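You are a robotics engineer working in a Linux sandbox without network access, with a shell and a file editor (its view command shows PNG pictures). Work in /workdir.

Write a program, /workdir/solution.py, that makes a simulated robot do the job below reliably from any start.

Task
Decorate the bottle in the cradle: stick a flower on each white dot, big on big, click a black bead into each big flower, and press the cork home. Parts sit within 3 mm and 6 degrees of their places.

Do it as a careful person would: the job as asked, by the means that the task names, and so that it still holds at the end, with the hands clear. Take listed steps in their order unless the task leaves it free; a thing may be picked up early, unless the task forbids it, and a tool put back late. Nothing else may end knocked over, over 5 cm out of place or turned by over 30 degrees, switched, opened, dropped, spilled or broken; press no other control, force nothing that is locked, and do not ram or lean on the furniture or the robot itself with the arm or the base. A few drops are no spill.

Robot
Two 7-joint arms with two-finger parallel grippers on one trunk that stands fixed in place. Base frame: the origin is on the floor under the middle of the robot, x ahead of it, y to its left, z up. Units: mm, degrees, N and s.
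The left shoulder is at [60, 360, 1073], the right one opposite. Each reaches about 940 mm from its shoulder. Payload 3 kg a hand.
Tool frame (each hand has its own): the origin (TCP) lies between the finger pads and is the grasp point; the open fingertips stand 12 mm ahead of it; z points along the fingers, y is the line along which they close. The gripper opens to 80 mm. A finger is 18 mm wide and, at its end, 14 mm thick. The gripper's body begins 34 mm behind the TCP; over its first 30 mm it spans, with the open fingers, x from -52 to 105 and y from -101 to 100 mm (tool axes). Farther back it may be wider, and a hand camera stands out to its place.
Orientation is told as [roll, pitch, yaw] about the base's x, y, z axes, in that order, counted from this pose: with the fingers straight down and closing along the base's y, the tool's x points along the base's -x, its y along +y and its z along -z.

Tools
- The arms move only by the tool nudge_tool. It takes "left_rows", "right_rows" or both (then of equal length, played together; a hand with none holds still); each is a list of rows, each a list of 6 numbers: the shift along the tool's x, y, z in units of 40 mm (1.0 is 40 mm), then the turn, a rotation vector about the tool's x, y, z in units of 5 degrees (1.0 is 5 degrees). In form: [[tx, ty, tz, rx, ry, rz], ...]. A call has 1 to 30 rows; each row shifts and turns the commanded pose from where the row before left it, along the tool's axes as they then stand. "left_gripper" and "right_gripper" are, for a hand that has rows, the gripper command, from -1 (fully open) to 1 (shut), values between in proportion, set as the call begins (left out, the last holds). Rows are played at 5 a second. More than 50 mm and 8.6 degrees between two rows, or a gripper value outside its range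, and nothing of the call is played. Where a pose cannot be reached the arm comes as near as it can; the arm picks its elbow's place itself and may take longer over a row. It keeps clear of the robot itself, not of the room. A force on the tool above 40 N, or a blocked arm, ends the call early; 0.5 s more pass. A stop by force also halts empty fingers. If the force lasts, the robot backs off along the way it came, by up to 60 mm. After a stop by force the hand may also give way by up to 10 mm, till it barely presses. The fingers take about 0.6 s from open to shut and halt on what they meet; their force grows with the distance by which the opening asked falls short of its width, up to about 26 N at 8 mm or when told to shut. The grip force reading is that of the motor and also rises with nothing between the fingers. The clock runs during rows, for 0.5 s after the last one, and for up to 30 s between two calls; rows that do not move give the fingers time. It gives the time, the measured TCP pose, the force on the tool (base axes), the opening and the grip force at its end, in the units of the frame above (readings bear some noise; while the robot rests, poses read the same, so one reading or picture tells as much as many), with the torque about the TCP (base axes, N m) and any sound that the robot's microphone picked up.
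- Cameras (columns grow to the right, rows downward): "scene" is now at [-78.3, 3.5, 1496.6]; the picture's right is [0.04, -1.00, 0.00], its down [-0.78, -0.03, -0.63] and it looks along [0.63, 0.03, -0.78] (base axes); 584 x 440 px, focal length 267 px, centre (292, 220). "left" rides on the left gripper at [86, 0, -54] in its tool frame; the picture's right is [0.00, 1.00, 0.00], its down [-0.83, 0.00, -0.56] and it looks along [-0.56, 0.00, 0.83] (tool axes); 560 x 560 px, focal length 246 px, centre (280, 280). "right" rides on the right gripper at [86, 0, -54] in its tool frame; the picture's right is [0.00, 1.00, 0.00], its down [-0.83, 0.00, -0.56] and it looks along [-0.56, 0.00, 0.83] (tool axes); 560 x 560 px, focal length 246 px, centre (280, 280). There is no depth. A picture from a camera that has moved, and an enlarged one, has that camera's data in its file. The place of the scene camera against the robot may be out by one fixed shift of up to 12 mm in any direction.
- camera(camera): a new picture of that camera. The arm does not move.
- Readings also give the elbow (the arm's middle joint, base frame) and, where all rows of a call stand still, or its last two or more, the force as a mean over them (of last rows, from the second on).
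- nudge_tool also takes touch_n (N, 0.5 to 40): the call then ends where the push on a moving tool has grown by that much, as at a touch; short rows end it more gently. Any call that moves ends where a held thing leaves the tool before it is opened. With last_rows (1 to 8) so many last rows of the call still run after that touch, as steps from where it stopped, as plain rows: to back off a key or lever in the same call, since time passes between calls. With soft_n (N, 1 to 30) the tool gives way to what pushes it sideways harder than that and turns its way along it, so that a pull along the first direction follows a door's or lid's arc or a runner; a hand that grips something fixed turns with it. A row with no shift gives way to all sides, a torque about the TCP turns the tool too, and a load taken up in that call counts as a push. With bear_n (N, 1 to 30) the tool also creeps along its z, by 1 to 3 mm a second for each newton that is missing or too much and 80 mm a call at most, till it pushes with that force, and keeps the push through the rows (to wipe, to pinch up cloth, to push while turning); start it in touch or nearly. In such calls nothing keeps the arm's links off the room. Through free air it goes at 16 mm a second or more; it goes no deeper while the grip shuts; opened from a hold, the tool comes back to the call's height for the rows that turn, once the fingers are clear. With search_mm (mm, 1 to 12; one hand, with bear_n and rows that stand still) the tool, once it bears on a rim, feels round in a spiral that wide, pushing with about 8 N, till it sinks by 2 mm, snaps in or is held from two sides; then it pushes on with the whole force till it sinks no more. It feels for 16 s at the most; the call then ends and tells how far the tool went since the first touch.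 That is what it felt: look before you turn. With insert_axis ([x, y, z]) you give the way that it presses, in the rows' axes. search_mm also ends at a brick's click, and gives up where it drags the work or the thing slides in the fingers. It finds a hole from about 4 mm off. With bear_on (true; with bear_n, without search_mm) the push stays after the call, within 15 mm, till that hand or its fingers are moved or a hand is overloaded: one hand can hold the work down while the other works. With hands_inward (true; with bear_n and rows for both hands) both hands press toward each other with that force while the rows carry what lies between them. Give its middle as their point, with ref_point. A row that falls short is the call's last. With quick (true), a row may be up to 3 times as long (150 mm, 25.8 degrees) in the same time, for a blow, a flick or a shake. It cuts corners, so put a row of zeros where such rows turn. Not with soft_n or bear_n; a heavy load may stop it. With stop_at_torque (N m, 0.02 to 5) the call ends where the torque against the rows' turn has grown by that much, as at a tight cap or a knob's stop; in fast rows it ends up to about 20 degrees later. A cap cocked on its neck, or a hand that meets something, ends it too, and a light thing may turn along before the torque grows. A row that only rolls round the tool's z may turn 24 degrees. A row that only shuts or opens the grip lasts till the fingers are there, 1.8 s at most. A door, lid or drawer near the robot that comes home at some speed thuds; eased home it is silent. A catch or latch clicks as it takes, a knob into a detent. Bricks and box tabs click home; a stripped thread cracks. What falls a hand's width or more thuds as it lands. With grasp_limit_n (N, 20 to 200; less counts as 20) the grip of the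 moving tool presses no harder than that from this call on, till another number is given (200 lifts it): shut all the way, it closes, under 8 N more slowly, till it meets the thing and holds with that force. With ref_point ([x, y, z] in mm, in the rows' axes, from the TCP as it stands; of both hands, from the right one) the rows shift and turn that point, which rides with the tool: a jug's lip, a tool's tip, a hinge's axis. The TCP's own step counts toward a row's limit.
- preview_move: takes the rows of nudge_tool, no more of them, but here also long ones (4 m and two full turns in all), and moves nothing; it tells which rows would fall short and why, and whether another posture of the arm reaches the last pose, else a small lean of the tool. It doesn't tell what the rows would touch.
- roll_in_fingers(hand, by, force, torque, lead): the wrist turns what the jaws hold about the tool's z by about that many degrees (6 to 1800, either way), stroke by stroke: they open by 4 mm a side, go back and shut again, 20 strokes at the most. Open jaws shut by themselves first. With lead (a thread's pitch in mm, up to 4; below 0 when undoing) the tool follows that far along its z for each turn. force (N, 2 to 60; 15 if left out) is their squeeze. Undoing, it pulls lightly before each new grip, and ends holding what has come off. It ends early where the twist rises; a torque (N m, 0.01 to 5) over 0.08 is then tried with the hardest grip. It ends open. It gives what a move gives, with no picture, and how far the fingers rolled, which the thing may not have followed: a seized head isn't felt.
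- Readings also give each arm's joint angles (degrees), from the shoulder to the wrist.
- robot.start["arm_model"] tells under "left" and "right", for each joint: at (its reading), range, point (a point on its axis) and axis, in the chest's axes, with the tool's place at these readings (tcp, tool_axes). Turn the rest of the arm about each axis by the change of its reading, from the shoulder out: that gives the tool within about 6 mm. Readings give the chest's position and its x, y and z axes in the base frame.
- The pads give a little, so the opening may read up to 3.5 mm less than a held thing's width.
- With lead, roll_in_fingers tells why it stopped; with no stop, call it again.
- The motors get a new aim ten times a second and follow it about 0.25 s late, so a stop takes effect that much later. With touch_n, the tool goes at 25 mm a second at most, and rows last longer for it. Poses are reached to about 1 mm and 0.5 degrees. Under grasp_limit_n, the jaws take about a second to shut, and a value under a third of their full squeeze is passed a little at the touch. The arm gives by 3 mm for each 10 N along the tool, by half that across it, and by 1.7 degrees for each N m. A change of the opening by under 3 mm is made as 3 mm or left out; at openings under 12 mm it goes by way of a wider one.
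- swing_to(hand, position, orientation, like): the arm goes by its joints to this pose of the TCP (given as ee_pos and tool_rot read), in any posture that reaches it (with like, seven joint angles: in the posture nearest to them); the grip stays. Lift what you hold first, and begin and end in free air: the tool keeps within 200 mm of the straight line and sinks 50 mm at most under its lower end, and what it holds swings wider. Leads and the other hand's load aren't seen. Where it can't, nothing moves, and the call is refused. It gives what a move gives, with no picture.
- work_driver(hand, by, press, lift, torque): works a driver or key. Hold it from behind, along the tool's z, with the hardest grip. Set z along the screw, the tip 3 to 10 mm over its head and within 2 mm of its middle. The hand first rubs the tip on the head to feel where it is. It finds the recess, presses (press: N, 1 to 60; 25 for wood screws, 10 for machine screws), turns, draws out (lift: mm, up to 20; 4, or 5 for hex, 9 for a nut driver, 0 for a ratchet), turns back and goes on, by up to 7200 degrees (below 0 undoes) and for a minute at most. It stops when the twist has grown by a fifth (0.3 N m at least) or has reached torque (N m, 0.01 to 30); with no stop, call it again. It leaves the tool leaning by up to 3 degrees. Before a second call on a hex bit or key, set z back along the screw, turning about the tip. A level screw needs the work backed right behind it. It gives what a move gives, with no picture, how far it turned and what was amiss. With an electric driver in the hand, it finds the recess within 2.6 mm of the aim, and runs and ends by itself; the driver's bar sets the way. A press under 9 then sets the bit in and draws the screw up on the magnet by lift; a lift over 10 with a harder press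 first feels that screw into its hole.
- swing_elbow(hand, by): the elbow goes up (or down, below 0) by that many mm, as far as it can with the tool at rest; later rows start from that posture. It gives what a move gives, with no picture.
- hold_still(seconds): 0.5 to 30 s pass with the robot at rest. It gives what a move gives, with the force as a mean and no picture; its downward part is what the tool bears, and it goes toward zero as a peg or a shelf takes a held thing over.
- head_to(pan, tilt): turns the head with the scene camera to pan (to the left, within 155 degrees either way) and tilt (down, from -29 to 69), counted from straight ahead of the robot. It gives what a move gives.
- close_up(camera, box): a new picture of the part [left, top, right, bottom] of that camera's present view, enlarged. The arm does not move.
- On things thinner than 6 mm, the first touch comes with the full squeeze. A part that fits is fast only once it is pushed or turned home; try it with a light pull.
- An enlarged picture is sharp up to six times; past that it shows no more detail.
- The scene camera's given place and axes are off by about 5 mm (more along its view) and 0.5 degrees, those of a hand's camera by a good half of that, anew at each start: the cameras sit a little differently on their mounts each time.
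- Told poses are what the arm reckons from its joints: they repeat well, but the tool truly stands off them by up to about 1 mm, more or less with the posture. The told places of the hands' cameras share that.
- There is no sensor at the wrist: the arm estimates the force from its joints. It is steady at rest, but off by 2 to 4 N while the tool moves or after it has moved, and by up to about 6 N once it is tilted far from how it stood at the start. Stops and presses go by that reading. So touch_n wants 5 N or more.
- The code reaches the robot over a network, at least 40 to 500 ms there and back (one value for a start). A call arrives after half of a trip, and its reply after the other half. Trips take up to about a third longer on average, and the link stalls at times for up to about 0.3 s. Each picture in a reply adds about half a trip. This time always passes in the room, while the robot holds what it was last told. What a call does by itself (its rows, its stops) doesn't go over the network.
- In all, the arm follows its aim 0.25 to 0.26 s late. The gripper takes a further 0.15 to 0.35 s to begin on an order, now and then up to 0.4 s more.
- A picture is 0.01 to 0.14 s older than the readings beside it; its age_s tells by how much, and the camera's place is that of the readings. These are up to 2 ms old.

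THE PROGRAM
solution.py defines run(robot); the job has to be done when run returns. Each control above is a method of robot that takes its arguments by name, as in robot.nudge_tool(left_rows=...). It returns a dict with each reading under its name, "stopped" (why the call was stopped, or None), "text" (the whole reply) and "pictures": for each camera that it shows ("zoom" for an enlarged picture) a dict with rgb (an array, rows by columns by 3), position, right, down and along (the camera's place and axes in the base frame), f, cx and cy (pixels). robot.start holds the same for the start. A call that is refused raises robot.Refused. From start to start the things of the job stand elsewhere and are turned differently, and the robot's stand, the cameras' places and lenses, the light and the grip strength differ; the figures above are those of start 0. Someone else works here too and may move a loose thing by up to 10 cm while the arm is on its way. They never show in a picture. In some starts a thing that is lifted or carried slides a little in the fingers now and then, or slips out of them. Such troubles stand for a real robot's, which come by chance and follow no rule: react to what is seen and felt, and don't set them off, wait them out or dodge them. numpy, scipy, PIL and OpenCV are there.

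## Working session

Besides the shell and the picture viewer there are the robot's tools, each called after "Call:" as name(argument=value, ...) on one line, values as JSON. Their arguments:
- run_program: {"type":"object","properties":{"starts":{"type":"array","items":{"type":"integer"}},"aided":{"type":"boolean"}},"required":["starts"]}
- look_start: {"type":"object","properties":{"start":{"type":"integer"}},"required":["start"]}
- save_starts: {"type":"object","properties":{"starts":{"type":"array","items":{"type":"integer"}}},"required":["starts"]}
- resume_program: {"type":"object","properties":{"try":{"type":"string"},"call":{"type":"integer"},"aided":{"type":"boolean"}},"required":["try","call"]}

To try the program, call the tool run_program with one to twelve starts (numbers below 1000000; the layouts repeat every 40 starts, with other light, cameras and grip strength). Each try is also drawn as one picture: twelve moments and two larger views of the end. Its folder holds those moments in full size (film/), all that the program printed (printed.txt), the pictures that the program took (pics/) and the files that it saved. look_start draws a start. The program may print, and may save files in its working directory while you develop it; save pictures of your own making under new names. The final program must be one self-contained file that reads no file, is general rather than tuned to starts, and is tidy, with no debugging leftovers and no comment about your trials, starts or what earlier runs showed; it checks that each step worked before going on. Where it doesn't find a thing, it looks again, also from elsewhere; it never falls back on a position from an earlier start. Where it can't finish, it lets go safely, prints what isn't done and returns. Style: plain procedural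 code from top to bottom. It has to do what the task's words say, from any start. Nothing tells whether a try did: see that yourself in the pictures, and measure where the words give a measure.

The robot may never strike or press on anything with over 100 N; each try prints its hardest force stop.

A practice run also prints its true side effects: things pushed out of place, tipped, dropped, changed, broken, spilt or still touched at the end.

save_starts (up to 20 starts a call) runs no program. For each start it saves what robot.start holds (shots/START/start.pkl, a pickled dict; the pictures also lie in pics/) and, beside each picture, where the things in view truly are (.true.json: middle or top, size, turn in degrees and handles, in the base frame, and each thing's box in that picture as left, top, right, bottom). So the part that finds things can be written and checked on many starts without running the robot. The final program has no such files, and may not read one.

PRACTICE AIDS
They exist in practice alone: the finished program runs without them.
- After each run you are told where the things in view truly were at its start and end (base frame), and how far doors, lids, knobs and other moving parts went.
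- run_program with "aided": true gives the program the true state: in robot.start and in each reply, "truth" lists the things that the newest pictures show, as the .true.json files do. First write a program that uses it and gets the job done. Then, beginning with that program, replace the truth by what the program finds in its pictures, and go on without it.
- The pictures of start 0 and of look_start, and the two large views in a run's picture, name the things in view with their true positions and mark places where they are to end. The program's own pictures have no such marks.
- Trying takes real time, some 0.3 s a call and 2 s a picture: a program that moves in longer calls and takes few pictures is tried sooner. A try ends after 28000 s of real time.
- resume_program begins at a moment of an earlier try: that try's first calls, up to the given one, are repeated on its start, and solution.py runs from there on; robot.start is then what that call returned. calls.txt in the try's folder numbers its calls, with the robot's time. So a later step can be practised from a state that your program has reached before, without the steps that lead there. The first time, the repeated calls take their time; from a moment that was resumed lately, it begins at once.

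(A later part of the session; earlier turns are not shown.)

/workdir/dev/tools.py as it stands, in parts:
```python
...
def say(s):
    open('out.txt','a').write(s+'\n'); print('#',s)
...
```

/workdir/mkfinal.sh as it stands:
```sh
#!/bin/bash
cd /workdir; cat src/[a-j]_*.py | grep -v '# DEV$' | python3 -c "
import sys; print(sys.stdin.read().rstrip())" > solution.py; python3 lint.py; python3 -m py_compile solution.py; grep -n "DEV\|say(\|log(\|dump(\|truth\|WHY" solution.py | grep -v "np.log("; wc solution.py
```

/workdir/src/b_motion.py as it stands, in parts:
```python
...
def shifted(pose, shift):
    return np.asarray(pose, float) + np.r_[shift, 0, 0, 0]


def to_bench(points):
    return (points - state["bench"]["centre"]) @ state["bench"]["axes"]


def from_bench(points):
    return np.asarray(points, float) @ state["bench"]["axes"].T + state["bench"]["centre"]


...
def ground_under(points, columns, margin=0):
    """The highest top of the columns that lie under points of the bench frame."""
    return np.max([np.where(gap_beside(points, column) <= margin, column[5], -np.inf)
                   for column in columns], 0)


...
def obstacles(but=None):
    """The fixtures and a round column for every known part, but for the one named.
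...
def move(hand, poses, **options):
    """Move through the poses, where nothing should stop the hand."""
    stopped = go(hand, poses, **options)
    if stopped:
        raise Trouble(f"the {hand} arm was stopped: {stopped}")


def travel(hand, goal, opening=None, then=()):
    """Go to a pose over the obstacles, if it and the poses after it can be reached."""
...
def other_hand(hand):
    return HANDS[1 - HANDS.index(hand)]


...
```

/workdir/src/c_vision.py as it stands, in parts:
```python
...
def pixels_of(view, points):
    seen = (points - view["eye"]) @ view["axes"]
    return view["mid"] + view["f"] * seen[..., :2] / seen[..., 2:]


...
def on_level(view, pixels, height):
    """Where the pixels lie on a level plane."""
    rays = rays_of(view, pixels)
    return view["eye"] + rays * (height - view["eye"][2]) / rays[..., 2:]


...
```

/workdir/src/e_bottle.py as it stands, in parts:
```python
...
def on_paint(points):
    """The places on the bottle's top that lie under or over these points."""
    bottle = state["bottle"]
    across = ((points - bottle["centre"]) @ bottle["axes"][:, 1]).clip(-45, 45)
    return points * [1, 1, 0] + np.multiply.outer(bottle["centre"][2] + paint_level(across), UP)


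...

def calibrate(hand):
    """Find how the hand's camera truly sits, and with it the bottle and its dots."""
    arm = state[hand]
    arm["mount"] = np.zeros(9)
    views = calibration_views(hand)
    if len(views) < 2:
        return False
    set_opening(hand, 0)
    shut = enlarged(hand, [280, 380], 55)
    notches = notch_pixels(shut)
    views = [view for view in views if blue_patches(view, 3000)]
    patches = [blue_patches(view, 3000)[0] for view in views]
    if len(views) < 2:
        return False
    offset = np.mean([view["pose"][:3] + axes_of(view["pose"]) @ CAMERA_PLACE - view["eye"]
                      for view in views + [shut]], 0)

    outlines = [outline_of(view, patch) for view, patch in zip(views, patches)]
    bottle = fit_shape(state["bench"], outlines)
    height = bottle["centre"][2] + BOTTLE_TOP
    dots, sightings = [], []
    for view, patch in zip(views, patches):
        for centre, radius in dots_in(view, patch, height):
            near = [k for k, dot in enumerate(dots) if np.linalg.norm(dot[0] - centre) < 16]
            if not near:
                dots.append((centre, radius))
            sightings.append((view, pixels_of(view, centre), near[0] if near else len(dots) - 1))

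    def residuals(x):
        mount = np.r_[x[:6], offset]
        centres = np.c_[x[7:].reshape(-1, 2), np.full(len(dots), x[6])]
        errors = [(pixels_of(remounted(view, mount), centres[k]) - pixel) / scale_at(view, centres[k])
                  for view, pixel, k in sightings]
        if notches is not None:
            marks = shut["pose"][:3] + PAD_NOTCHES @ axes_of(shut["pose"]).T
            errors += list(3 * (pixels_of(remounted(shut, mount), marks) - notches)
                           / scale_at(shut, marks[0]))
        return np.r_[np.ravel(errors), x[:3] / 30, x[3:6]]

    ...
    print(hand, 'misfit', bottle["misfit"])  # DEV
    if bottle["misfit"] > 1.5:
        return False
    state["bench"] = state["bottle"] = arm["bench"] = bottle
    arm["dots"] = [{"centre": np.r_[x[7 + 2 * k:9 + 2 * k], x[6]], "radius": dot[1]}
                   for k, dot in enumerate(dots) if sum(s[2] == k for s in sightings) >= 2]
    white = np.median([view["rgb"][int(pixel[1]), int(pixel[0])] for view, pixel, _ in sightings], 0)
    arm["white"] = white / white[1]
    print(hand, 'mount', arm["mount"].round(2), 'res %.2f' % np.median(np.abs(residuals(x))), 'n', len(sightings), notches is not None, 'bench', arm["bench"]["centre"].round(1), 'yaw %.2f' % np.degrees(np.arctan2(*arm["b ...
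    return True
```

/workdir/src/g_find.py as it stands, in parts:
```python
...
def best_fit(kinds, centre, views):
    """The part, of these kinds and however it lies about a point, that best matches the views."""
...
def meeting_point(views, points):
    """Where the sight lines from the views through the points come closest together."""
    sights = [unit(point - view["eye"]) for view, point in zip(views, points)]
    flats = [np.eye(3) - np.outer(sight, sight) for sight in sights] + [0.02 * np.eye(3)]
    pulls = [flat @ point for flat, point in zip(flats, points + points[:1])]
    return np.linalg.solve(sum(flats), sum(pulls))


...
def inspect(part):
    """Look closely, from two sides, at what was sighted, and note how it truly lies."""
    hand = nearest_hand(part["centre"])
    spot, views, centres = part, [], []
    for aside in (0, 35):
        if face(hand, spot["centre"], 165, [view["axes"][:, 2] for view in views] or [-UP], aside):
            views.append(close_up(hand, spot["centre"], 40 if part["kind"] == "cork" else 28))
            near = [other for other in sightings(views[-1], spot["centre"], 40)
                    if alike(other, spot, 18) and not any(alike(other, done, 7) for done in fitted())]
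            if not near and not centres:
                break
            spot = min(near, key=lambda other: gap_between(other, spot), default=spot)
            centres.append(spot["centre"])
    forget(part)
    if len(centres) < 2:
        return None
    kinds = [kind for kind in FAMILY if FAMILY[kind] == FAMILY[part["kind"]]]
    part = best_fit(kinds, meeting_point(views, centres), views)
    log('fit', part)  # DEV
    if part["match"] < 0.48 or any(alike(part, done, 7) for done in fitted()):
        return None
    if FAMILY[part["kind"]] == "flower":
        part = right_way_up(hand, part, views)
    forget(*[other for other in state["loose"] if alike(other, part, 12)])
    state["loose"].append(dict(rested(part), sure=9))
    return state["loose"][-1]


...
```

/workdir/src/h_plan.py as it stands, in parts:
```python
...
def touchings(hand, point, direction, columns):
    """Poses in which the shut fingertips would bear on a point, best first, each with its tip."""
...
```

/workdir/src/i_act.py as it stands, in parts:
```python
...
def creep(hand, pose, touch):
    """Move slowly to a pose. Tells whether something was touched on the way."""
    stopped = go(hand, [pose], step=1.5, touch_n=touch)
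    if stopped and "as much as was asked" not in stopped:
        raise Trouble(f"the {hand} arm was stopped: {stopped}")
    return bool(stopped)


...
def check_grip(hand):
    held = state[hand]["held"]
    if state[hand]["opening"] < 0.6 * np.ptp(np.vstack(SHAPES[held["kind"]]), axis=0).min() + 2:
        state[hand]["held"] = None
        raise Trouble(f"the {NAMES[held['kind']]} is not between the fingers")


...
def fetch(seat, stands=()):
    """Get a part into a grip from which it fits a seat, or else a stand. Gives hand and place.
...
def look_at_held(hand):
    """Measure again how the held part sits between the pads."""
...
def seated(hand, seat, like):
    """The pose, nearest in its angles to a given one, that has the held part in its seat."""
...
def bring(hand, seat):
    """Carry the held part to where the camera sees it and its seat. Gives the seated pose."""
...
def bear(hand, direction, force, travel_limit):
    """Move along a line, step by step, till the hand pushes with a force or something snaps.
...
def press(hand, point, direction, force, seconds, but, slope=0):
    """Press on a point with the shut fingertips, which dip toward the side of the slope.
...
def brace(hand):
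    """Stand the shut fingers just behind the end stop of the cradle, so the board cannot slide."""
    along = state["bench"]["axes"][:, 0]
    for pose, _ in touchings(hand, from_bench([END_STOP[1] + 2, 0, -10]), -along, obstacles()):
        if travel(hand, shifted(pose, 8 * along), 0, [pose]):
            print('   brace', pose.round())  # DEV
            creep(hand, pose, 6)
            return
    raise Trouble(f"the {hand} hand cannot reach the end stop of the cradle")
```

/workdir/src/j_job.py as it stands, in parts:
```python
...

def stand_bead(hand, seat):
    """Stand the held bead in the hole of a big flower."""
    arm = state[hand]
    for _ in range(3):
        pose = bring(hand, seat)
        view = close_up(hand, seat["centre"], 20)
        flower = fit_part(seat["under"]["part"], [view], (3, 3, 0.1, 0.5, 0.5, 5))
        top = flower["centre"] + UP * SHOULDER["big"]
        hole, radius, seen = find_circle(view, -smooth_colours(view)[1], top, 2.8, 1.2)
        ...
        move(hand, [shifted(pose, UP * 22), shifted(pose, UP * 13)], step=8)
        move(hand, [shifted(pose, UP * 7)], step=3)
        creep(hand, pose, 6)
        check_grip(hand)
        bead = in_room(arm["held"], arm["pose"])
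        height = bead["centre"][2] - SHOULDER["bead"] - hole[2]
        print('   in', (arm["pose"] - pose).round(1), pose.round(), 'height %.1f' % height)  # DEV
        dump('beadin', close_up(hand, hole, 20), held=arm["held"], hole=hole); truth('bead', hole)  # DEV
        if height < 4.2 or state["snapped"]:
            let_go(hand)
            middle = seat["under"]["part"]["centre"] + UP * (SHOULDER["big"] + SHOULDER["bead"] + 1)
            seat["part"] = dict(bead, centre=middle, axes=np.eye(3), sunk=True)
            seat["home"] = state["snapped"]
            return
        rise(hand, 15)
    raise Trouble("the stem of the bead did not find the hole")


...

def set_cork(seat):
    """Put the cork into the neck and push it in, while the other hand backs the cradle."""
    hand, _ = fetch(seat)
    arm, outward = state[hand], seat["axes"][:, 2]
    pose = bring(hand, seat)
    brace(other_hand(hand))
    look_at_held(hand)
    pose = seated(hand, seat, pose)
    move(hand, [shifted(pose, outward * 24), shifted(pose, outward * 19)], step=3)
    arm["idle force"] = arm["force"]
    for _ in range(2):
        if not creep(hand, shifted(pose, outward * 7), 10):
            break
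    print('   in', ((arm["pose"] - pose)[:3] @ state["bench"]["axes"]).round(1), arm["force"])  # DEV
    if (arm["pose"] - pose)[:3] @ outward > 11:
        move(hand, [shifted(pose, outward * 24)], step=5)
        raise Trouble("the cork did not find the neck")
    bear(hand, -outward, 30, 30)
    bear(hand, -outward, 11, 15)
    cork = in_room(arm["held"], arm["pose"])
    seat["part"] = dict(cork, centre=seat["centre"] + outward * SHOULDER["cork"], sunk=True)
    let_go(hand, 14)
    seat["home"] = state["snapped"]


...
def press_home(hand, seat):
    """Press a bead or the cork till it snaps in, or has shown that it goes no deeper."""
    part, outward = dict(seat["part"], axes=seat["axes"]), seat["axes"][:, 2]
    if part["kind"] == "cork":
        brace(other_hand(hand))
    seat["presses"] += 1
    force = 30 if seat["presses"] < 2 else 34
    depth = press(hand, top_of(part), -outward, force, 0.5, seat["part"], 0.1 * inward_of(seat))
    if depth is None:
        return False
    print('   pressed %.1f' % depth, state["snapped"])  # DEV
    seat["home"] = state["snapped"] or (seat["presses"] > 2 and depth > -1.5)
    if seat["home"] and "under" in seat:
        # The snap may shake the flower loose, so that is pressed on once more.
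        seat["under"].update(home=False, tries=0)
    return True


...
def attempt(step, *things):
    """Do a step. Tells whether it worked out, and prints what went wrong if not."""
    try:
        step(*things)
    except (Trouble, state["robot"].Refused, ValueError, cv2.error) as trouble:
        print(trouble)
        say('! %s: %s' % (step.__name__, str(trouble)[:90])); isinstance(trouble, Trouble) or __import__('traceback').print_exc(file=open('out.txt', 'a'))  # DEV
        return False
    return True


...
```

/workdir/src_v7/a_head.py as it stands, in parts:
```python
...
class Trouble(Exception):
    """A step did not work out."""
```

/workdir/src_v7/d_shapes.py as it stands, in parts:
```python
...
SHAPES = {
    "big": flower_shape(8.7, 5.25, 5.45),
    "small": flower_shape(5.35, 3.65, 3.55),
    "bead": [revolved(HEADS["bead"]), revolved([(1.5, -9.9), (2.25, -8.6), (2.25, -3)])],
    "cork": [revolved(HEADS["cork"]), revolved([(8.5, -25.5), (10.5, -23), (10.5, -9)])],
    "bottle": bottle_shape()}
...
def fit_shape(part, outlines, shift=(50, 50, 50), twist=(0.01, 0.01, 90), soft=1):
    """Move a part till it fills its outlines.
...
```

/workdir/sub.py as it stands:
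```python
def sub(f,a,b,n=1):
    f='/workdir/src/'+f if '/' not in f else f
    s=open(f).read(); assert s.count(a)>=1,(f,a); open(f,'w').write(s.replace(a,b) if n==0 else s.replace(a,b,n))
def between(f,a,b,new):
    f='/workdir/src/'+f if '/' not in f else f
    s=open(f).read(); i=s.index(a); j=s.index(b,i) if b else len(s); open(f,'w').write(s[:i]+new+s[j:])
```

```bash
cd /workdir; grep -B12 -A8 "^   in .*\] \[" runs/049_*20*/log.txt | cut -c1-200 | head -120; grep "mount" runs/04[79]_*/log.txt | sed 's/.*runs//; s/mount.*res/res/' | cut -c1-200
```

```text
  stage right [ 458 -133  772    0    0   58] op 17 cost 1.8 c [0.  0.  6.8]
  hover p87 bead [  27 -169  -25] tilt 90 m 0.71 err [ 0.2 -0.  -0.8] tt 90
   at grip [ 0.4  0.3  0.8  0.2 -0.2 -0.4]
   parked right [-45 -52  16 152  13  78 -38]
swing right [-45 -52  16 152  13  78 -38] away False
   swung right [-24 -49   0 152   0  77 -24] [ 330. -480. 1130.   -0.    0.    0.]
  fit p89 bead [-159  -40  -14] tilt 88 m 0.88 err [-0.8  0.3 -1.2] tt 90
  plan left [414  85 781   0 -15  40] op 17 cost 4.1 c [-5.  -0.   9.7]
  hover p91 bead [-158  -38  -15] tilt 90 m 0.68 err [ 0.9  1.6 -1.9] tt 90
   at grip [ 0.8  0.4  1.4 -0.2 -0.1  0.1]
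  held p92 bead [-25  55  59] tilt 1 m 0.54 err [-0.5  0.4 -3.7] tt 0 c [-4.2  0.2 10. ] d [-0.5  0.2 -0.8] dang 1.4
  hole p93 big [ 0 21 26] tilt 0 m 0.82 err [-0.5 -0.9 -3.6] tt 0 off [0.09 0.68 0.  ] r 2.88 seen 1.0
   in [-0.   0.6  1.3 -0.6  0.5 -0.5] [577.  30. 831.  -0.  76.  84.] height 3.2
   TRUE bead [0.2 0.4 8.1] tilt 2 yaw 57.0
  check p95 [-0.4 -0.3  0. ] yaw 0.4 misfit 1.20 paint 0.99 left [ 59  26 -38 108  51  67  55]
   TRUE bottle [ 0.4 -0.3  2.9] tilt 90 yaw 45.0
   seat p95 big [-15 -22  26] tilt 0 m 0.93 err [ 0.1  0.5 -2.6] tt 0 off [-0.9  0.4]
   seat p95 big [ 0 23 26] tilt 0 m 0.90 err [-0.1  0.7 -3.6] tt 0 off [ 0.1 -0.3]
   seat p95 big [32 -8 27] tilt 1 m 0.83 err [ 0.2  0.2 -2.4] tt 0 off [-0. -0.]
   seat p95 small [46 27 26] tilt 1 m 0.67 err [ 0.7  0.4 -2.5] tt 0 off [-1.1 -0.2]
   seat p95 small [ 68 -27  26] tilt 1 m 0.66 err [ 0.5  0.1 -2.5] tt 0 off [ 1.  -1.3]
--
   seat p97 big [32 -8 27] tilt 1 m 0.85 err [ 0.1  0.1 -2.4] tt 0 off [-0. -0.]
   seat p97 small [45 27 26] tilt 1 m 0.65 err [ 0.5  0.3 -2.5] tt 0 off [-1.1 -0.3]
   seat p97 small [ 68 -27  26] tilt 1 m 0.66 err [ 0.4  0.  -2.5] tt 0 off [ 1.1 -1.2]
   seat p97 small [80  8 26] tilt 0 m 0.63 err [ 1.9 -0.  -2.5] tt 0 off [1.  0.2]
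   seat p97 bead [-1 23 36] tilt 1 m 0.87 err [-0.1  0.7 -3.2] tt 0 off [-0.5  0.3]
SEAT bead [32. -8. 31.] try 0 t 939
  fit p99 bead [-269   42  -14] tilt 85 m 0.67 err [-1.   0.6 -0.9] tt 90
  plan left [401 219 781   0 -10 100] op 17 cost 3.8 c [-5.4  0.   9.1]
  hover p101 bead [-270   44  -15] tilt 90 m 0.66 err [-1.   3.  -1.7] tt 90
   at grip [ 0.3  0.1  1.  -0.1  0.2  0.1]
  held p102 bead [ 25 -51  58] tilt 2 m 0.52 err [ 0.8  0.5 -3.7] tt 0 c [-6.   0.2  8.8] d [-0.9  0.2 -1.2] dang 1.7
  hole p103 big [32 -6 27] tilt 1 m 0.81 err [ 1.6  1.5 -2.4] tt 0 off [-0.71 -0.48  0.  ] r 2.89 seen 1.0
   in [-0.1 -0.   1.3  1.1  0.2  1. ] [ 571.  -25.  830.    0.   82. -144.] height 1.6
   TRUE bead [ 0.  -1.3  6.9] tilt 2 yaw -116.0
  check p105 [-0.4  0.2  0. ] yaw 0.3 misfit 1.24 paint 0.98 left [ 71  20 -28 116 -29  47 -76]
   TRUE bottle [ 0.4 -0.8  2.9] tilt 90 yaw 45.0
   seat p105 big [-15 -22  26] tilt 0 m 0.88 err [ 0.3  0.6 -2.6] tt 0 off [-0.9  0.2]
   seat p105 big [ 0 23 26] tilt 0 m 0.93 err [ 0.2  0.9 -3.6] tt 0 off [ 0.1 -0.5]
   seat p105 big [32 -8 27] tilt 1 m 0.86 err [ 0.5  0.3 -2.4] tt 0 off [ 0.  -0.2]
   seat p105 small [46 27 26] tilt 1 m 0.73 err [ 1.   0.4 -2.5] tt 0 off [-1.1 -0.4]
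   seat p105 small [ 68 -27  26] tilt 1 m 0.52 err [ 0.7  0.2 -2.5] tt 0 off [ 1.1 -1.5]
--
   parked left [ 30 -65 -37 149 -33  90  12]
swing left [ 30 -65 -37 149 -33  90  12] away False
   swung left [-23 -49   0 152   0  77 -24] [ 330.  480. 1131.   -0.    0.   -0.]
  hover p111 bead [-280 -123  -24] tilt 90 m 0.72 err [-0.3 -0.9  0.2] tt 90
   at grip [ 0.4  0.4  1.5  0.  -0.2  0.1]
   parked right [ -1 -52 -18 151 -14  79  -9]
  fit p113 bead [-162  -40  -14] tilt 88 m 0.88 err [-0.6  0.5 -1.2] tt 90
  plan left [414  87 780   0 -10  59] op 17 cost 3.6 c [-5.5  0.   8.6]
  hover p115 bead [-163  -38  -15] tilt 90 m 0.72 err [ 0.4  2.3 -1.9] tt 90
   at grip [ 0.3 -0.4  1.6  0.1 -0.3 -0. ]
  held p116 bead [-27 -63  57] tilt 1 m 0.52 err [ 0.1  1.3 -2.8] tt 0 c [-5.9 -0.2  9.4] d [-0.6 -0.2 -0.8] dang 0.5
  hole p117 big [-14 -20  26] tilt 0 m 0.76 err [ 1.2  1.6 -2.6] tt 0 off [-0.72 -0.35  0.  ] r 2.9 seen 1.0
   in [-0.1 -0.4  1.6 -0.4  0.7 -0.4] [ 528.   -2.  830.    0.   80. -150.] height 2.0
   TRUE bead [ 0.5 -1.2  7.1] tilt 1 yaw -160.0
  check p119 [-0.3  0.   0. ] yaw 0.2 misfit 1.16 paint 0.99 left [ 42  18   3 115 -40  52 -69]
   TRUE bottle [ 0.3 -0.6  2.9] tilt 90 yaw 45.0
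   seat p119 big [-15 -22  26] tilt 0 m 0.88 err [-0.7  0.5 -2.7] tt 0 off [-0.9  0.2]
   seat p119 big [ 0 23 26] tilt 0 m 0.94 err [ 0.2  0.7 -3.6] tt 0 off [ 0.1 -0.5]
   seat p119 big [32 -8 26] tilt 1 m 0.89 err [ 0.3  0.1 -2.4] tt 0 off [ 0.  -0.2]
   seat p119 small [46 27 26] tilt 1 m 0.77 err [ 0.9  1.2 -2.5] tt 0 off [-1.1 -0.4]
   seat p119 small [ 68 -27  26] tilt 1 m 0.50 err [ 0.5 -0.1 -2.6] tt 0 off [ 1.1 -1.5]
--
   seat p121 small [80  9 26] tilt 1 m 0.57 err [ 1.7  1.1 -2.5] tt 0 off [ 1. -0.]
   seat p121 bead [ 0 23 36] tilt 1 m 0.95 err [ 0.7  1.  -3.2] tt 0 off [-0.6 -0.1]
   seat p121 bead [32 -8 36] tilt 1 m 0.85 err [ 1.   0.1 -3. ] tt 0 off [ 0.1 -0.2]
   seat p121 bead [-15 -22  36] tilt 1 m 0.83 err [-0.5  0.6 -3.3] tt 0 off [-0.2 -0.3]
SEAT cork [-103.    0.    0.] try 0 t 1243
  fit p123 cork [-227    4   -4] tilt 92 m 0.72 err [ 0.4  1.  -0.8] tt 90
  plan left [403 170 785   0   0 -44] op 37 cost 2.3 c [0. 0. 2.]
  hover p125 cork [-228    4   -3] tilt 90 m 0.76 err [-0.6  1.2 -0.2] tt 90
   at grip [ 0.2 -0.3 -0.2  0.   0.   0.2]
  held p126 cork [-145    0    7] tilt 90 m 0.74 err [-0.6  0.6 -0. ] tt 90 c [0.2 0.2 1.5] d [-0.2  0.2 -0.3] dang 0.9
   brace [656. -89. 784.   0.  30. -45.]
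  held p127 cork [-145    0    7] tilt 90 m 0.73 err [-0.3  0.7 -0.1] tt 90 c [0.3 0.2 1.5] d [ 0. -0.  0.] dang 0.1
   in [-14.    0.7   0.5] [0.1 0.8 1.3]
the cork did not find the neck
# ! fill: the cork did not find the neck
   parked right [  9 -55 -25 151 -20  82  -3]
   parked left [ 12 -56 -27 151 -22  83  -1]
  check p128 [ 0.7 -0.1  0. ] yaw 0.2 misfit 1.15 paint 0.99 left [ 34  34 -10  87  27  83  36]
   TRUE bottle [ 0.7 -0.5  2.9] tilt 90 yaw 45.0
   seat p128 big [-14 -22  26] tilt 0 m 0.91 err [ 0.2  0.8 -2.7] tt 0 off [-0.7  0.5]
   seat p128 big [ 1 23 26] tilt 0 m 0.86 err [ 0.   0.9 -3.6] tt 0 off [ 0.2 -0.3]
--
SEAT cork [-101.   -1.    0.] try 2 t 1517
  fit p157 cork [-53 -87 -28] tilt 83 m 0.38 err [ -1.6   2.5 -23.8] tt 90
   parked right [  8 -54 -24 151 -20  81  -4]
   parked left [ -9 -50 -11 152  -9  78 -15]
  fit p164 cork [-58 -98  -5] tilt 90 m 0.83 err [-0.8 -0.8 -0.4] tt 90
  plan left [448 -20 789   0 -10 -41] op 37 cost 4.8 c [-1.   0.   4.7]
   parked right [ 15 -57 -29 151 -24  83   1]
  hover p166 cork [-61 -98  -3] tilt 90 m 0.80 err [-1.5  0.4 -0.4] tt 90
   at grip [-0.4 -0.2  0.3  0.   0.2 -0.1]
  held p167 cork [-143   -2    6] tilt 90 m 0.71 err [-1.4  0.5 -0.2] tt 90 c [-1.3 -0.2  4.9] d [-0.  -0.2 -0.1] dang 0.4
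   brace [656. -89. 784.   0.  30. -45.]
  held p168 cork [-143   -2    6] tilt 90 m 0.71 err [-1.5  0.5 -0.1] tt 90 c [-1.3 -0.2  4.9] d [ 0. -0. -0.] dang 0.1
   in [-15.2   0.2   0.7] [1.4 1.7 1.7]
the cork did not find the neck
# ! fill: the cork did not find the neck
   parked right [ 26 -63 -36 150 -31  89   9]
swing right [ 26 -63 -36 150 -31  89   9] away False
   swung right [-24 -49   0 152   0  77 -24] [ 330. -480. 1130.    0.    0.    0.]
   parked left [ -5 -51 -14 152 -11  78 -13]
  check p169 [ 1.1 -0.2  0. ] yaw 0.2 misfit 1.24 paint 0.99 left [17 35 13 87 15 80 43]
   TRUE bottle [ 0.3 -0.4  2.9] tilt 90 yaw 45.0
--
SEAT cork [-101.   -1.    0.] try 3 t 1664
  fit p172 cork [-53 -90 -28] tilt 84 m 0.41 err [ -1.9   2.  -24. ] tt 90
   parked right [-29 -50   4 152   3  78 -27]
   parked left [  6 -54 -22 151 -18  80  -5]
  fit p179 cork [ -58 -100   -5] tilt 89 m 0.89 err [-0.9 -0.6  0.1] tt 90
  plan left [ 448  -23  786    0    0 -220] op 37 cost 6.4 c [-0. -0.  2.]
   parked right [-14 -50  -8 152  -6  78 -18]
  hover p181 cork [ -58 -100   -3] tilt 90 m 0.90 err [ 0.3 -0.4 -0. ] tt 90
   at grip [ 0.1 -0.2  0.4  0.   0.2  0. ]
  held p182 cork [-143    0    6] tilt 91 m 0.49 err [ 0.2 -0.5  0.1] tt 90 c [-0.2  0.3  2.5] d [0.  0.3 0.1] dang 1.5
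/047_start10/log.txt:left res 0.09 n 24 True bench [595.2 111.5 790.1] yaw -45.26 misfit 0.75
/047_start10/log.txt:right res 0.07 n 24 True bench [595.2 112.1 790.5] yaw -45.00 misfit 0.81
/047_start2/log.txt:left res 0.13 n 22 True bench [600.  208.4 789.7] yaw -90.33 misfit 0.53
/047_start2/log.txt:right res 0.14 n 24 True bench [600.4 208.5 789.8] yaw -90.35 misfit 0.70
/047_start24/log.txt:left res 0.09 n 23 True bench [700.  207.8 790.6] yaw -89.74 misfit 0.60
/047_start24/log.txt:right res 0.16 n 24 True bench [699.9 209.3 790.8] yaw -89.54 misfit 0.98
/047_start39/log.txt:left res 0.07 n 24 True bench [800.6 -92.4 791.1] yaw -90.27 misfit 0.67
/047_start39/log.txt:right res 0.11 n 24 True bench [800.7 -90.8 790.2] yaw -89.84 misfit 1.12
/047_start5/log.txt:left res 0.10 n 23 True bench [631.5 -65.6 790.3] yaw -44.52 misfit 0.74
/047_start5/log.txt:right res 0.10 n 24 True bench [630.1 -64.  790.7] yaw -45.05 misfit 0.91
/047_start7/log.txt:left res 0.07 n 23 True bench [600.1   8.1 790.8] yaw -89.88 misfit 0.68
/047_start7/log.txt:right res 0.09 n 24 True bench [599.7   8.7 790.2] yaw -89.86 misfit 0.69
/049_start19/log.txt:left res 0.10 n 24 True bench [524.6  41.2 790.5] yaw -44.59 misfit 0.57
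/049_start19/log.txt:right res 0.09 n 24 True bench [525.1  40.9 790.1] yaw -44.91 misfit 1.11
/049_start20/log.txt:left res 0.10 n 24 True bench [560.4   6.4 788.1] yaw -44.84 misfit 1.08
/049_start20/log.txt:right res 0.12 n 24 True bench [559.2   6.3 790. ] yaw -45.06 misfit 1.10
/049_start21/log.txt:left res 0.09 n 24 True bench [523.8  41.5 791.6] yaw -44.93 misfit 0.52
/049_start21/log.txt:right res 0.07 n 24 True bench [524.2  41.6 790.2] yaw -45.08 misfit 0.95
/049_start22/log.txt:left res 0.09 n 24 True bench [559.7  76.  790.7] yaw -45.09 misfit 0.49
/049_start22/log.txt:right res 0.08 n 24 True bench [559.9  76.8 790.7] yaw -45.03 misfit 0.89
/049_start40/log.txt:left res 0.08 n 24 True bench [559.3  76.7 790.6] yaw -44.79 misfit 0.60
/049_start40/log.txt:right res 0.10 n 24 True bench [559.4  76.3 791. ] yaw -45.02 misfit 0.91
/049_start58/log.txt:left res 0.12 n 24 True bench [560.2  76.5 789.9] yaw -45.35 misfit 0.65
/049_start58/log.txt:right res 0.14 n 24 True bench [560.6  77.  790.5] yaw -45.29 misfit 0.98
```

```bash
cd /workdir; grep -h "mount" runs/049_start20/log.txt runs/049_start40/log.txt runs/049_start21/log.txt | cut -c1-200; cat src/c_vision.py; cat sub.py
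```

```text
left mount [-1.32  1.95 -1.33  0.22  0.14  0.13 -0.14  0.12 -0.07] res 0.10 n 24 True bench [560.4   6.4 788.1] yaw -44.84 misfit 1.08
right mount [-0.09 -1.76  1.07  0.28  0.11  0.07 -0.53 -0.29  0.95] res 0.12 n 24 True bench [559.2   6.3 790. ] yaw -45.06 misfit 1.10
left mount [ 0.34  1.9   1.53 -0.01  0.09  0.18 -0.44 -0.2  -0.04] res 0.08 n 24 True bench [559.3  76.7 790.6] yaw -44.79 misfit 0.60
right mount [ 2.75  0.1   3.89 -0.1   0.25 -0.11  0.42 -0.48  1.23] res 0.10 n 24 True bench [559.4  76.3 791. ] yaw -45.02 misfit 0.91
left mount [-1.24  1.97  3.35 -0.36  0.05  0.   -0.52  0.19  0.04] res 0.09 n 24 True bench [523.8  41.5 791.6] yaw -44.93 misfit 0.52
right mount [ 0.96  1.28  0.51 -0.23  0.44 -0.01  0.3  -0.58  1.3 ] res 0.07 n 24 True bench [524.2  41.6 790.2] yaw -45.08 misfit 0.95
# ---------------------------------------------------------------- pictures

def as_view(picture, camera):
    """A picture with the place and axes of its camera, corrected by the calibration."""
    axes = np.array([picture["right"], picture["down"], picture["along"]]).T
    view = {"rgb": picture["rgb"], "f": picture["f"], "mid": np.r_[picture["cx"], picture["cy"]],
            "eye": np.array(picture["position"]), "axes": axes, "camera": camera}
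    if camera in HANDS:
        view.update(pose=state[camera]["pose"], opening=state[camera]["opening"])
        view = remounted(view, state[camera]["mount"])
    return view


def remounted(view, mount):
    """The view after a shift and a turn of its camera on the mount, and a shift in the room."""
    eye = view["eye"] + view["axes"] @ mount[:3] + mount[6:]
    return dict(view, eye=eye, axes=view["axes"] @ turn(mount[3:6]))


def pixels_of(view, points):
    seen = (points - view["eye"]) @ view["axes"]
    return view["mid"] + view["f"] * seen[..., :2] / seen[..., 2:]


def rays_of(view, pixels):
    flat = (np.asarray(pixels, float) - view["mid"]) / view["f"]
    return np.concatenate([flat, np.ones_like(flat[..., :1])], -1) @ view["axes"].T


def on_level(view, pixels, height):
    """Where the pixels lie on a level plane."""
    rays = rays_of(view, pixels)
    return view["eye"] + rays * (height - view["eye"][2]) / rays[..., 2:]


def scale_at(view, point):
    """Pixels for each mm at a point."""
    return view["f"] / ((point - view["eye"]) @ view["axes"][:, 2])


def picture(camera):
    return as_view(state["robot"].camera(camera=camera)["pictures"][camera], camera)


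def enlarged(camera, middle, half, size=(560, 560)):
    """An enlarged picture of a square about a pixel."""
    half = int(np.clip(half, size[0] / 12 + 1, min(size) / 2))
    left, top = np.clip(np.round(middle).astype(int) - half, 0, np.array(size) - 2 * half).tolist()
    reply = state["robot"].close_up(camera=camera, box=[left, top, left + 2 * half, top + 2 * half])
    return as_view(reply["pictures"]["zoom"], camera)


def close_up(hand, point, radius):
    """An enlarged picture, from the hand's camera, of what lies within a radius of a point."""
    arm = state[hand]
    tool = axes_of(arm["pose"])
    axes = np.c_[[0, 1, 0], np.cross(CAMERA_SIGHT, [0, 1, 0]), CAMERA_SIGHT]
    lens = state["robot"].start["pictures"][hand]
    view = remounted({"eye": arm["pose"][:3] + tool @ CAMERA_PLACE, "axes": tool @ axes,
                      "f": lens["f"], "mid": np.r_[lens["cx"], lens["cy"]]}, arm["mount"])
    return enlarged(hand, pixels_of(view, point), 1.1 * radius * scale_at(view, point))


def face(hand, point, distance, sights=(-UP,), aside=0):
    """Bring the hand's camera to face a point, looking so many degrees aside of the sights."""
    aim = CAMERA_PLACE + CAMERA_SIGHT * distance
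    poses = np.array([pose_with(point, aim, 0, pitch, yaw)
                      for pitch in range(-30, 46, 15) for yaw in range(-240, 241, 20)])
    poses = poses[clearance(poses, 80, obstacles()) > 20]
    if not len(poses):
        return False
    apart = np.min([angle_between(axes_of(poses) @ CAMERA_SIGHT, sight) for sight in sights], 0)
    hidden = screened(point + revolved([(9, 3)], 6), carried(poses, CAMERA_PLACE[None])).mean(1)
    cost = strain(hand, poses) + effort(hand, poses) + np.abs(apart - aside) / 12 + 3 * hidden
    make_room_for(hand)
    return any(travel(hand, poses[k], 80) for k in cheapest(cost, 15))


def smooth_colours(view, blur=1.0):
    """Red, green and blue of a picture, with the grain taken out."""
    return cv2.GaussianBlur(view["rgb"].astype(np.float32), (0, 0), blur).transpose(2, 0, 1)


def blobs(mask, least):
    """The connected patches of a mask, largest first, each as an array of pixels."""
    _, labels, stats, _ = cv2.connectedComponentsWithStats(mask.astype(np.uint8))
    order = [k for k in 1 + np.argsort(-stats[1:, 4]) if stats[k, 4] >= least]
    return [np.argwhere(labels == k)[:, ::-1] + 0.5 for k in order[:60]]


def filled(view, pixels, grow=0):
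    """A mask of the hull round these pixels, grown by so many pixels."""
    mask = np.zeros(view["rgb"].shape[:2], np.uint8)
    hull = cv2.convexHull(np.clip(pixels, -5000, 5000).astype(np.int32))
    cv2.fillConvexPoly(mask, hull, 1)
    if grow >= 1:
        cv2.polylines(mask, [hull], True, 1, int(2 * grow))
    return mask > 0


def sample(image, pixels):
    grid = (pixels - 0.5).astype(np.float32)
    return cv2.remap(image, grid[..., 0], grid[..., 1], cv2.INTER_LINEAR,
                     borderMode=cv2.BORDER_REPLICATE)


def find_circle(view, image, centre, radius, reach, surface=np.asarray):
    """The rim of a disc, level or laid on a surface, that is brighter than its surroundings.

    Gives its centre, its radius and the share of the rim that was seen.
    """
    angles = np.linspace(0, 2 * np.pi, 60, endpoint=False)
    spokes = np.c_[np.cos(angles), np.sin(angles)]
    oval = np.c_[np.cos(2 * angles), np.sin(2 * angles)]
    for reach in (reach, reach / 2, reach / 4):
        radii = np.linspace(radius - reach, radius + reach, 61)
        flat = spokes[:, None] * radii[:, None]
        shades = sample(image, pixels_of(view, surface(centre + flat @ np.eye(2, 3))))
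        drops = cv2.GaussianBlur(-np.gradient(shades, axis=1), (0, 1), 2)
        rim = flat[np.arange(len(flat)), drops.argmax(1)]
        fit = least_squares(lambda x: np.linalg.norm(rim - x[:2], axis=1) - x[2] - oval @ x[3:],
                            [0, 0, radius, 0, 0], loss="cauchy", f_scale=reach / 10)
        centre, radius = centre + np.r_[fit.x[:2], 0], fit.x[2]
    limit = 0.1 + 0.6 / scale_at(view, centre)
    return centre, radius, np.mean((np.abs(fit.fun) < limit) & (drops.max(1) > 0))


def sub(f,a,b,n=1):
    f='/workdir/src/'+f if '/' not in f else f
    s=open(f).read(); assert s.count(a)>=1,(f,a); open(f,'w').write(s.replace(a,b) if n==0 else s.replace(a,b,n))
def between(f,a,b,new):
    f='/workdir/src/'+f if '/' not in f else f
    s=open(f).read(); i=s.index(a); j=s.index(b,i) if b else len(s); open(f,'w').write(s[:i]+new+s[j:])
```

```bash
cd /workdir; grep -H "^   in \[[^]]*\] \[[^]]*\]$" runs/0{3,4}*_*/log.txt | sed 's/runs.//; s/.log.txt//' | cut -c1-120; sed -n 1,87p src/d_shapes.py
```

```text
043_start13:   in [-6.8 -0.6  0.2] [ 0.6 -1.  -0.5]
043_start16:   in [-6.2 -0.2  0. ] [1.  0.8 0.1]
043_start24:   in [-7.3  0.6 -0.4] [-0.8  0.6  1.4]
043_start31:   in [-6.1 -0.1  0.7] [-0.1  2.6  1.2]
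043_start39:   in [-7.5  0.1 -0. ] [-0.1  2.1 -0.9]
043_start9:   in [-7.5 -0.2  0.3] [-0.4  3.1  1.1]
044_start12:   in [-6.5 -0.2  0.4] [-2.4 -0.2 -0.8]
044_start16:   in [-7.  -0.6  1.1] [0.1 1.  1.6]
044_start2:   in [-7.  -0.2  0.7] [0.4 0.3 0.2]
044_start39:   in [-7.9 -0.1 -0. ] [-1.4  0.  -1. ]
044_start5:   in [-13.8   0.4   0.7] [-0.8  0.8  0.1]
044_start5:   in [-7.2  0.6  0.5] [-2.1  1.9 -2.6]
044_start7:   in [-6.7  0.8  0.6] [-0.7 -0.8 -2.7]
045_start10:   in [-11.3   0.2   0.5] [-0.4  0.   1.6]
045_start10:   in [-6.7  0.   0.2] [-0.9  0.6  0. ]
045_start11:   in [-6.9 -0.2  0.1] [-1.1 -0.3  3.6]
045_start15:   in [-6.9 -0.6  0.2] [-0.2  0.9 -1.2]
045_start3:   in [-7.1  0.2  0. ] [-3.6  1.  -0.9]
045_start4:   in [-7.9  0.1 -0.3] [-0.3  0.9  0. ]
045_start8:   in [-7.  -0.2  0.3] [-1.7  0.9 -1.9]
047_start10:   in [-6.9 -0.   0.7] [ 0.3 -0.8  1.2]
047_start2:   in [-6.5  0.1  0.3] [-1.   1.2 -0.8]
047_start24:   in [-7.8  0.   0.1] [1.1 2.8 4. ]
047_start39:   in [-6.7  0.2  0.4] [-2.2  1.2 -2.3]
047_start5:   in [-6.7 -0.2  0.1] [-0.3  1.8 -2. ]
047_start7:   in [-7.3 -0.4  0.6] [ 0.8 -0.9 -3.4]
049_start19:   in [-7.4  0.4  0.3] [-1.6  0.3  0.9]
049_start20:   in [-14.    0.7   0.5] [0.1 0.8 1.3]
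049_start20:   in [-15.2   0.2   0.7] [1.4 1.7 1.7]
049_start20:   in [-13.6  -0.5   0.8] [ 0.1  1.5 -0.9]
049_start20:   in [-13.8   0.4   0.7] [ 1.   0.9 -0.1]
049_start20:   in [-12.7  -0.1   0.6] [-0.4  1.6 -0.2]
049_start20:   in [-15.2   0.2   0.1] [ 0.   0.5 -1.5]
049_start20:   in [-12.5  -0.3   0.8] [-1.6  1.9  1.7]
049_start20:   in [-13.   -0.4   1.2] [ 0.2  0.2 -0.3]
049_start20:   in [-14.6  -0.3   0.7] [ 1.4  1.3 -1.3]
049_start21:   in [-7.3 -0.5 -0.1] [ 0.1 -2.  -1.4]
049_start22:   in [-6.7  1.1  0. ] [-0.6  0.3 -0.6]
049_start40:   in [-6.7 -0.  -0.1] [ 1.2  1.8 -1.4]
049_start58:   in [-7.3  0.   0.7] [ 0.2  0.  -0.2]
# ---------------------------------------------------------------- shapes

def revolved(profile, count=24):
    """Points round the z axis for a profile of (radius, z)."""
    angles = np.linspace(0, 2 * np.pi, count, endpoint=False)
    return np.array([[r * np.cos(a), r * np.sin(a), z] for r, z in profile for a in angles])


def flower_shape(spread, length, width):
    """Five oval petals with rounded tops, the first one along x."""
    profile = [(0.92, -4.5), (1, -2), (0.99, 2.1), (0.86, 3.6), (0.55, 4.5)]
    petal = revolved(profile) * [length, width, 1] + [spread, 0, 0]
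    petal = np.vstack([petal, revolved([(2, -4.5), (2, 4.5)], 10)])
    return [petal @ turn(UP * 72 * k).T for k in range(5)]


def bottle_shape():
    """The flat bottle on its side, in the bench frame."""
    rings = [(-52, 22, 18), (-48, 34, 20), (-38, 46.5, 22), (-24, 51.5, 22), (94, 47.5, 22),
             (100, 45, 20), (102.5, 40, 16)]
    angles = np.linspace(0, 2 * np.pi, 40, endpoint=False)
    across, high = [np.sign(w) * np.abs(w) ** 0.5 for w in (np.cos(angles), np.sin(angles))]
    body = [np.c_[np.full(len(angles), u), across * v, high * z] for u, v, z in rings]
    neck = revolved([(13.5, -102), (15, -100), (17.5, -86)])[:, [2, 0, 1]]
    return [np.vstack(body), neck]


# A shape is a list of convex pieces. A part has its origin in the middle of the band where it
# is gripped, and goes in along its -z.
HEADS = {"bead": [(5.35, -3.9), (5.8, -3.3), (5.8, 3.5), (3.4, 6)],
         "cork": [(14.5, -9.5), (15.9, -8.5), (15.9, 7.5), (13.8, 9.5)]}
SHAPES = {
    "big": flower_shape(8.7, 5.25, 5.45),
    "small": flower_shape(5.35, 3.65, 3.55),
    "bead": [revolved(HEADS["bead"]), revolved([(1.5, -9.9), (2.25, -8.6), (2.25, -3)])],
    "cork": [revolved(HEADS["cork"]), revolved([(8.5, -25.5), (10.5, -23), (10.5, -9)])],
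    "bottle": bottle_shape()}
COMPASS = np.array([[np.cos(a), np.sin(a)] for a in np.arange(48) * np.pi / 24])


def points_of(part):
    return np.vstack(SHAPES[part["kind"]]) @ part["axes"].T + part["centre"]


def radius_of(part):
    return SHAPES[part["kind"]][0][:, 0].max()


def top_of(part):
    return part["centre"] + part["axes"][:, 2] * SHAPES[part["kind"]][0][:, 2].max()


def tilt_of(part):
    return angle_between(part["axes"][:, 2], UP)


def outline_of(view, pixels):
    """How far a patch of pixels reaches in each direction of the picture."""
    hull = cv2.convexHull(pixels.astype(np.float32))[:, 0]
    ends = hull[(hull @ COMPASS.T).argmax(0)]
    inside = ((ends > 2) & (ends < np.array(view["rgb"].shape[1::-1]) - 2)).all(1)
    return {"view": view, "reach": (ends * COMPASS).sum(1) + 0.3, "use": inside}


def fit_shape(part, outlines, shift=(50, 50, 50), twist=(0.01, 0.01, 90), soft=1):
    """Move a part till it fills its outlines.

    `shift` and `twist` tell how far it may be off along and about each axis of the room.
    The result has a "misfit" in mm.
    """
    def moved(x):
        return dict(part, centre=part["centre"] + x[:3], axes=turn(x[3:]) @ part["axes"])

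    def misses(x):
        points = points_of(moved(x))
        return np.concatenate([
            line["use"] * ((pixels_of(line["view"], points) @ COMPASS.T).max(0) - line["reach"])
            / scale_at(line["view"], part["centre"]) for line in outlines])

    def residuals(x):
        errors = misses(x)
        return np.r_[errors / (1 + (errors / soft) ** 2) ** 0.25, x / np.r_[shift, twist]]

    x = least_squares(residuals, np.full(6, 0.01), x_scale=[1, 1, 1, 5, 5, 5], max_nfev=30).x
    return dict(moved(x), misfit=np.abs(misses(x)).mean())
```

```bash
cd /workdir; cp -r src src_v8; cat > /tmp/e.py <<'EOF'
from sub import *
sub('e_bottle.py','''def calibrate(hand):
''','''def feel_height(hand):
    """The height of the dots by a light touch on the bottle, or None; pictures tell it less well."""
    above = on_paint(from_bench([14, 0, 0])) + 7 * UP
    depth = press(hand, above, -UP, 10, 0.5, None)
    print('   felt', depth, above.round(1))  # DEV
    return None if depth is None or depth > 16 else above[2] - depth - 0.4


def calibrate(hand):
''')
sub('e_bottle.py','''    bottle = fit_shape(state["bench"], outlines)
    height = bottle["centre"][2] + BOTTLE_TOP
''','''    bottle = fit_shape(state["bench"], outlines)
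    print(hand, 'rough', bottle["centre"].round(1), bottle["misfit"])  # DEV
    if bottle["misfit"] > 5:
        return False
    state["bench"] = state["bottle"] = bottle
    felt = feel_height(hand)
    height = felt or bottle["centre"][2] + BOTTLE_TOP
''')
sub('e_bottle.py','''x[:3] / 30, x[3:6]]''','''x[:3] / 30, x[3:6], 4 * bool(felt) * (x[6] - height)]''')
sub('e_bottle.py','''    print(hand, 'mount',''','''    say('%s felt %s bench %s' % (hand, felt and round(felt - 22, 1), bottle["centre"].round(1)))  # DEV
    print(hand, 'mount',''')
between('i_act.py','''    for pose, _ in touchings(hand, from_bench([END_STOP''','''    raise Trouble(f"the {hand} hand cannot reach the end''','''    for pose, _ in touchings(hand, from_bench([END_STOP[1] + 2, 0, -8]), -along, obstacles()):
        behind = shifted(pose, 8 * along)
        if travel(hand, shifted(behind, 15 * UP), 0, [behind, pose]):
            print('   brace', pose.round())  # DEV
            move(hand, [behind], step=4)
            creep(hand, pose, 6)
            return
''')
between('j_job.py','''def set_cork(seat):''','''    bear(hand, -outward, 30, 30)''','''def find_neck(hand, pose, outward):
    """Start the held cork in the neck, feeling round the seated pose where it meets the rim."""
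    arm = state[hand]
    ways = np.array([[0, 0, 1], [0, 0, -1], [0, 1, 0], [0, -1, 0]]) @ state["bench"]["axes"].T
    move(hand, [shifted(pose, outward * 24)], step=3)
    for aside in [np.zeros(3), *1.5 * ways, *3 * ways]:
        move(hand, [shifted(pose, aside + outward * 19)], step=3)
        arm["idle force"] = arm["force"]
        creep(hand, shifted(pose, aside + outward * 7), 10)
        print('   in', ((arm["pose"] - pose)[:3] @ state["bench"]["axes"]).round(1), arm["force"])  # DEV
        if (arm["pose"] - pose)[:3] @ outward < 11:
            return
        say('rim')  # DEV
    move(hand, [shifted(pose, outward * 24)], step=5)
    raise Trouble("the cork did not find the neck")


def set_cork(seat):
    """Put the cork into the neck and push it in, while the other hand backs the cradle."""
    hand, _ = fetch(seat)
    arm, outward = state[hand], seat["axes"][:, 2]
    pose = bring(hand, seat)
    brace(other_hand(hand))
    look_at_held(hand)
    find_neck(hand, seated(hand, seat, pose), outward)
''')
sub('j_job.py','''        if height < 4.2 or state["snapped"]:''','''        if height < 4.7 or state["snapped"]:''')
sub('j_job.py','''            seat["home"] = state["snapped"]
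            return
''','''            settle(seat, state["snapped"])
            return
''')
sub('j_job.py','''def stand_bead(hand, seat):''','''def settle(seat, home):
    """Note whether a part is home. A bead's snap may shake its flower loose, so that is pressed again."""
    seat["home"] = home
    if home and "under" in seat:
        seat["under"].update(home=False, tries=0)


def stand_bead(hand, seat):''')
between('j_job.py','''    seat["home"] = state["snapped"] or (seat["presses"]''','''    return True


def with_either''','''    settle(seat, state["snapped"] or (seat["presses"] > 2 and depth > -1.5))
''')
sub('j_job.py','''    """Note whether a part is home. A bead's snap may shake its flower loose, so that is pressed again."""''','''    """Note whether a part is home. The snap of a bead may loosen its flower, which is pressed again."""''')
sub('j_job.py','ValueError, cv2.error)','ValueError, IndexError, cv2.error)')
sub('g_find.py','''    part = best_fit(kinds, meeting_point(views, centres), views)
''','''    centre = meeting_point(views, centres)
    ground = from_bench(UP * ground_under(to_bench(centre), [TABLE, BOARD]))[2]
    height = max(centre[2], ground + 0.4 * thickness_of(part))
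    part = best_fit(kinds, on_level(views[0], pixels_of(views[0], centre), height), views)
''')
sub('d_shapes.py','''def top_of(part):''','''def thickness_of(part):
    return np.ptp(np.vstack(SHAPES[part["kind"]]), axis=0).min()


def top_of(part):''')
sub('i_act.py','''0.6 * np.ptp(np.vstack(SHAPES[held["kind"]]), axis=0).min() + 2''','''0.6 * thickness_of(held) + 2''')
EOF
PYTHONPATH=/workdir python3 /tmp/e.py; ./mkfinal.sh; ./mk.sh ex23
```

```text
 1989 11241 89816 solution.py
```

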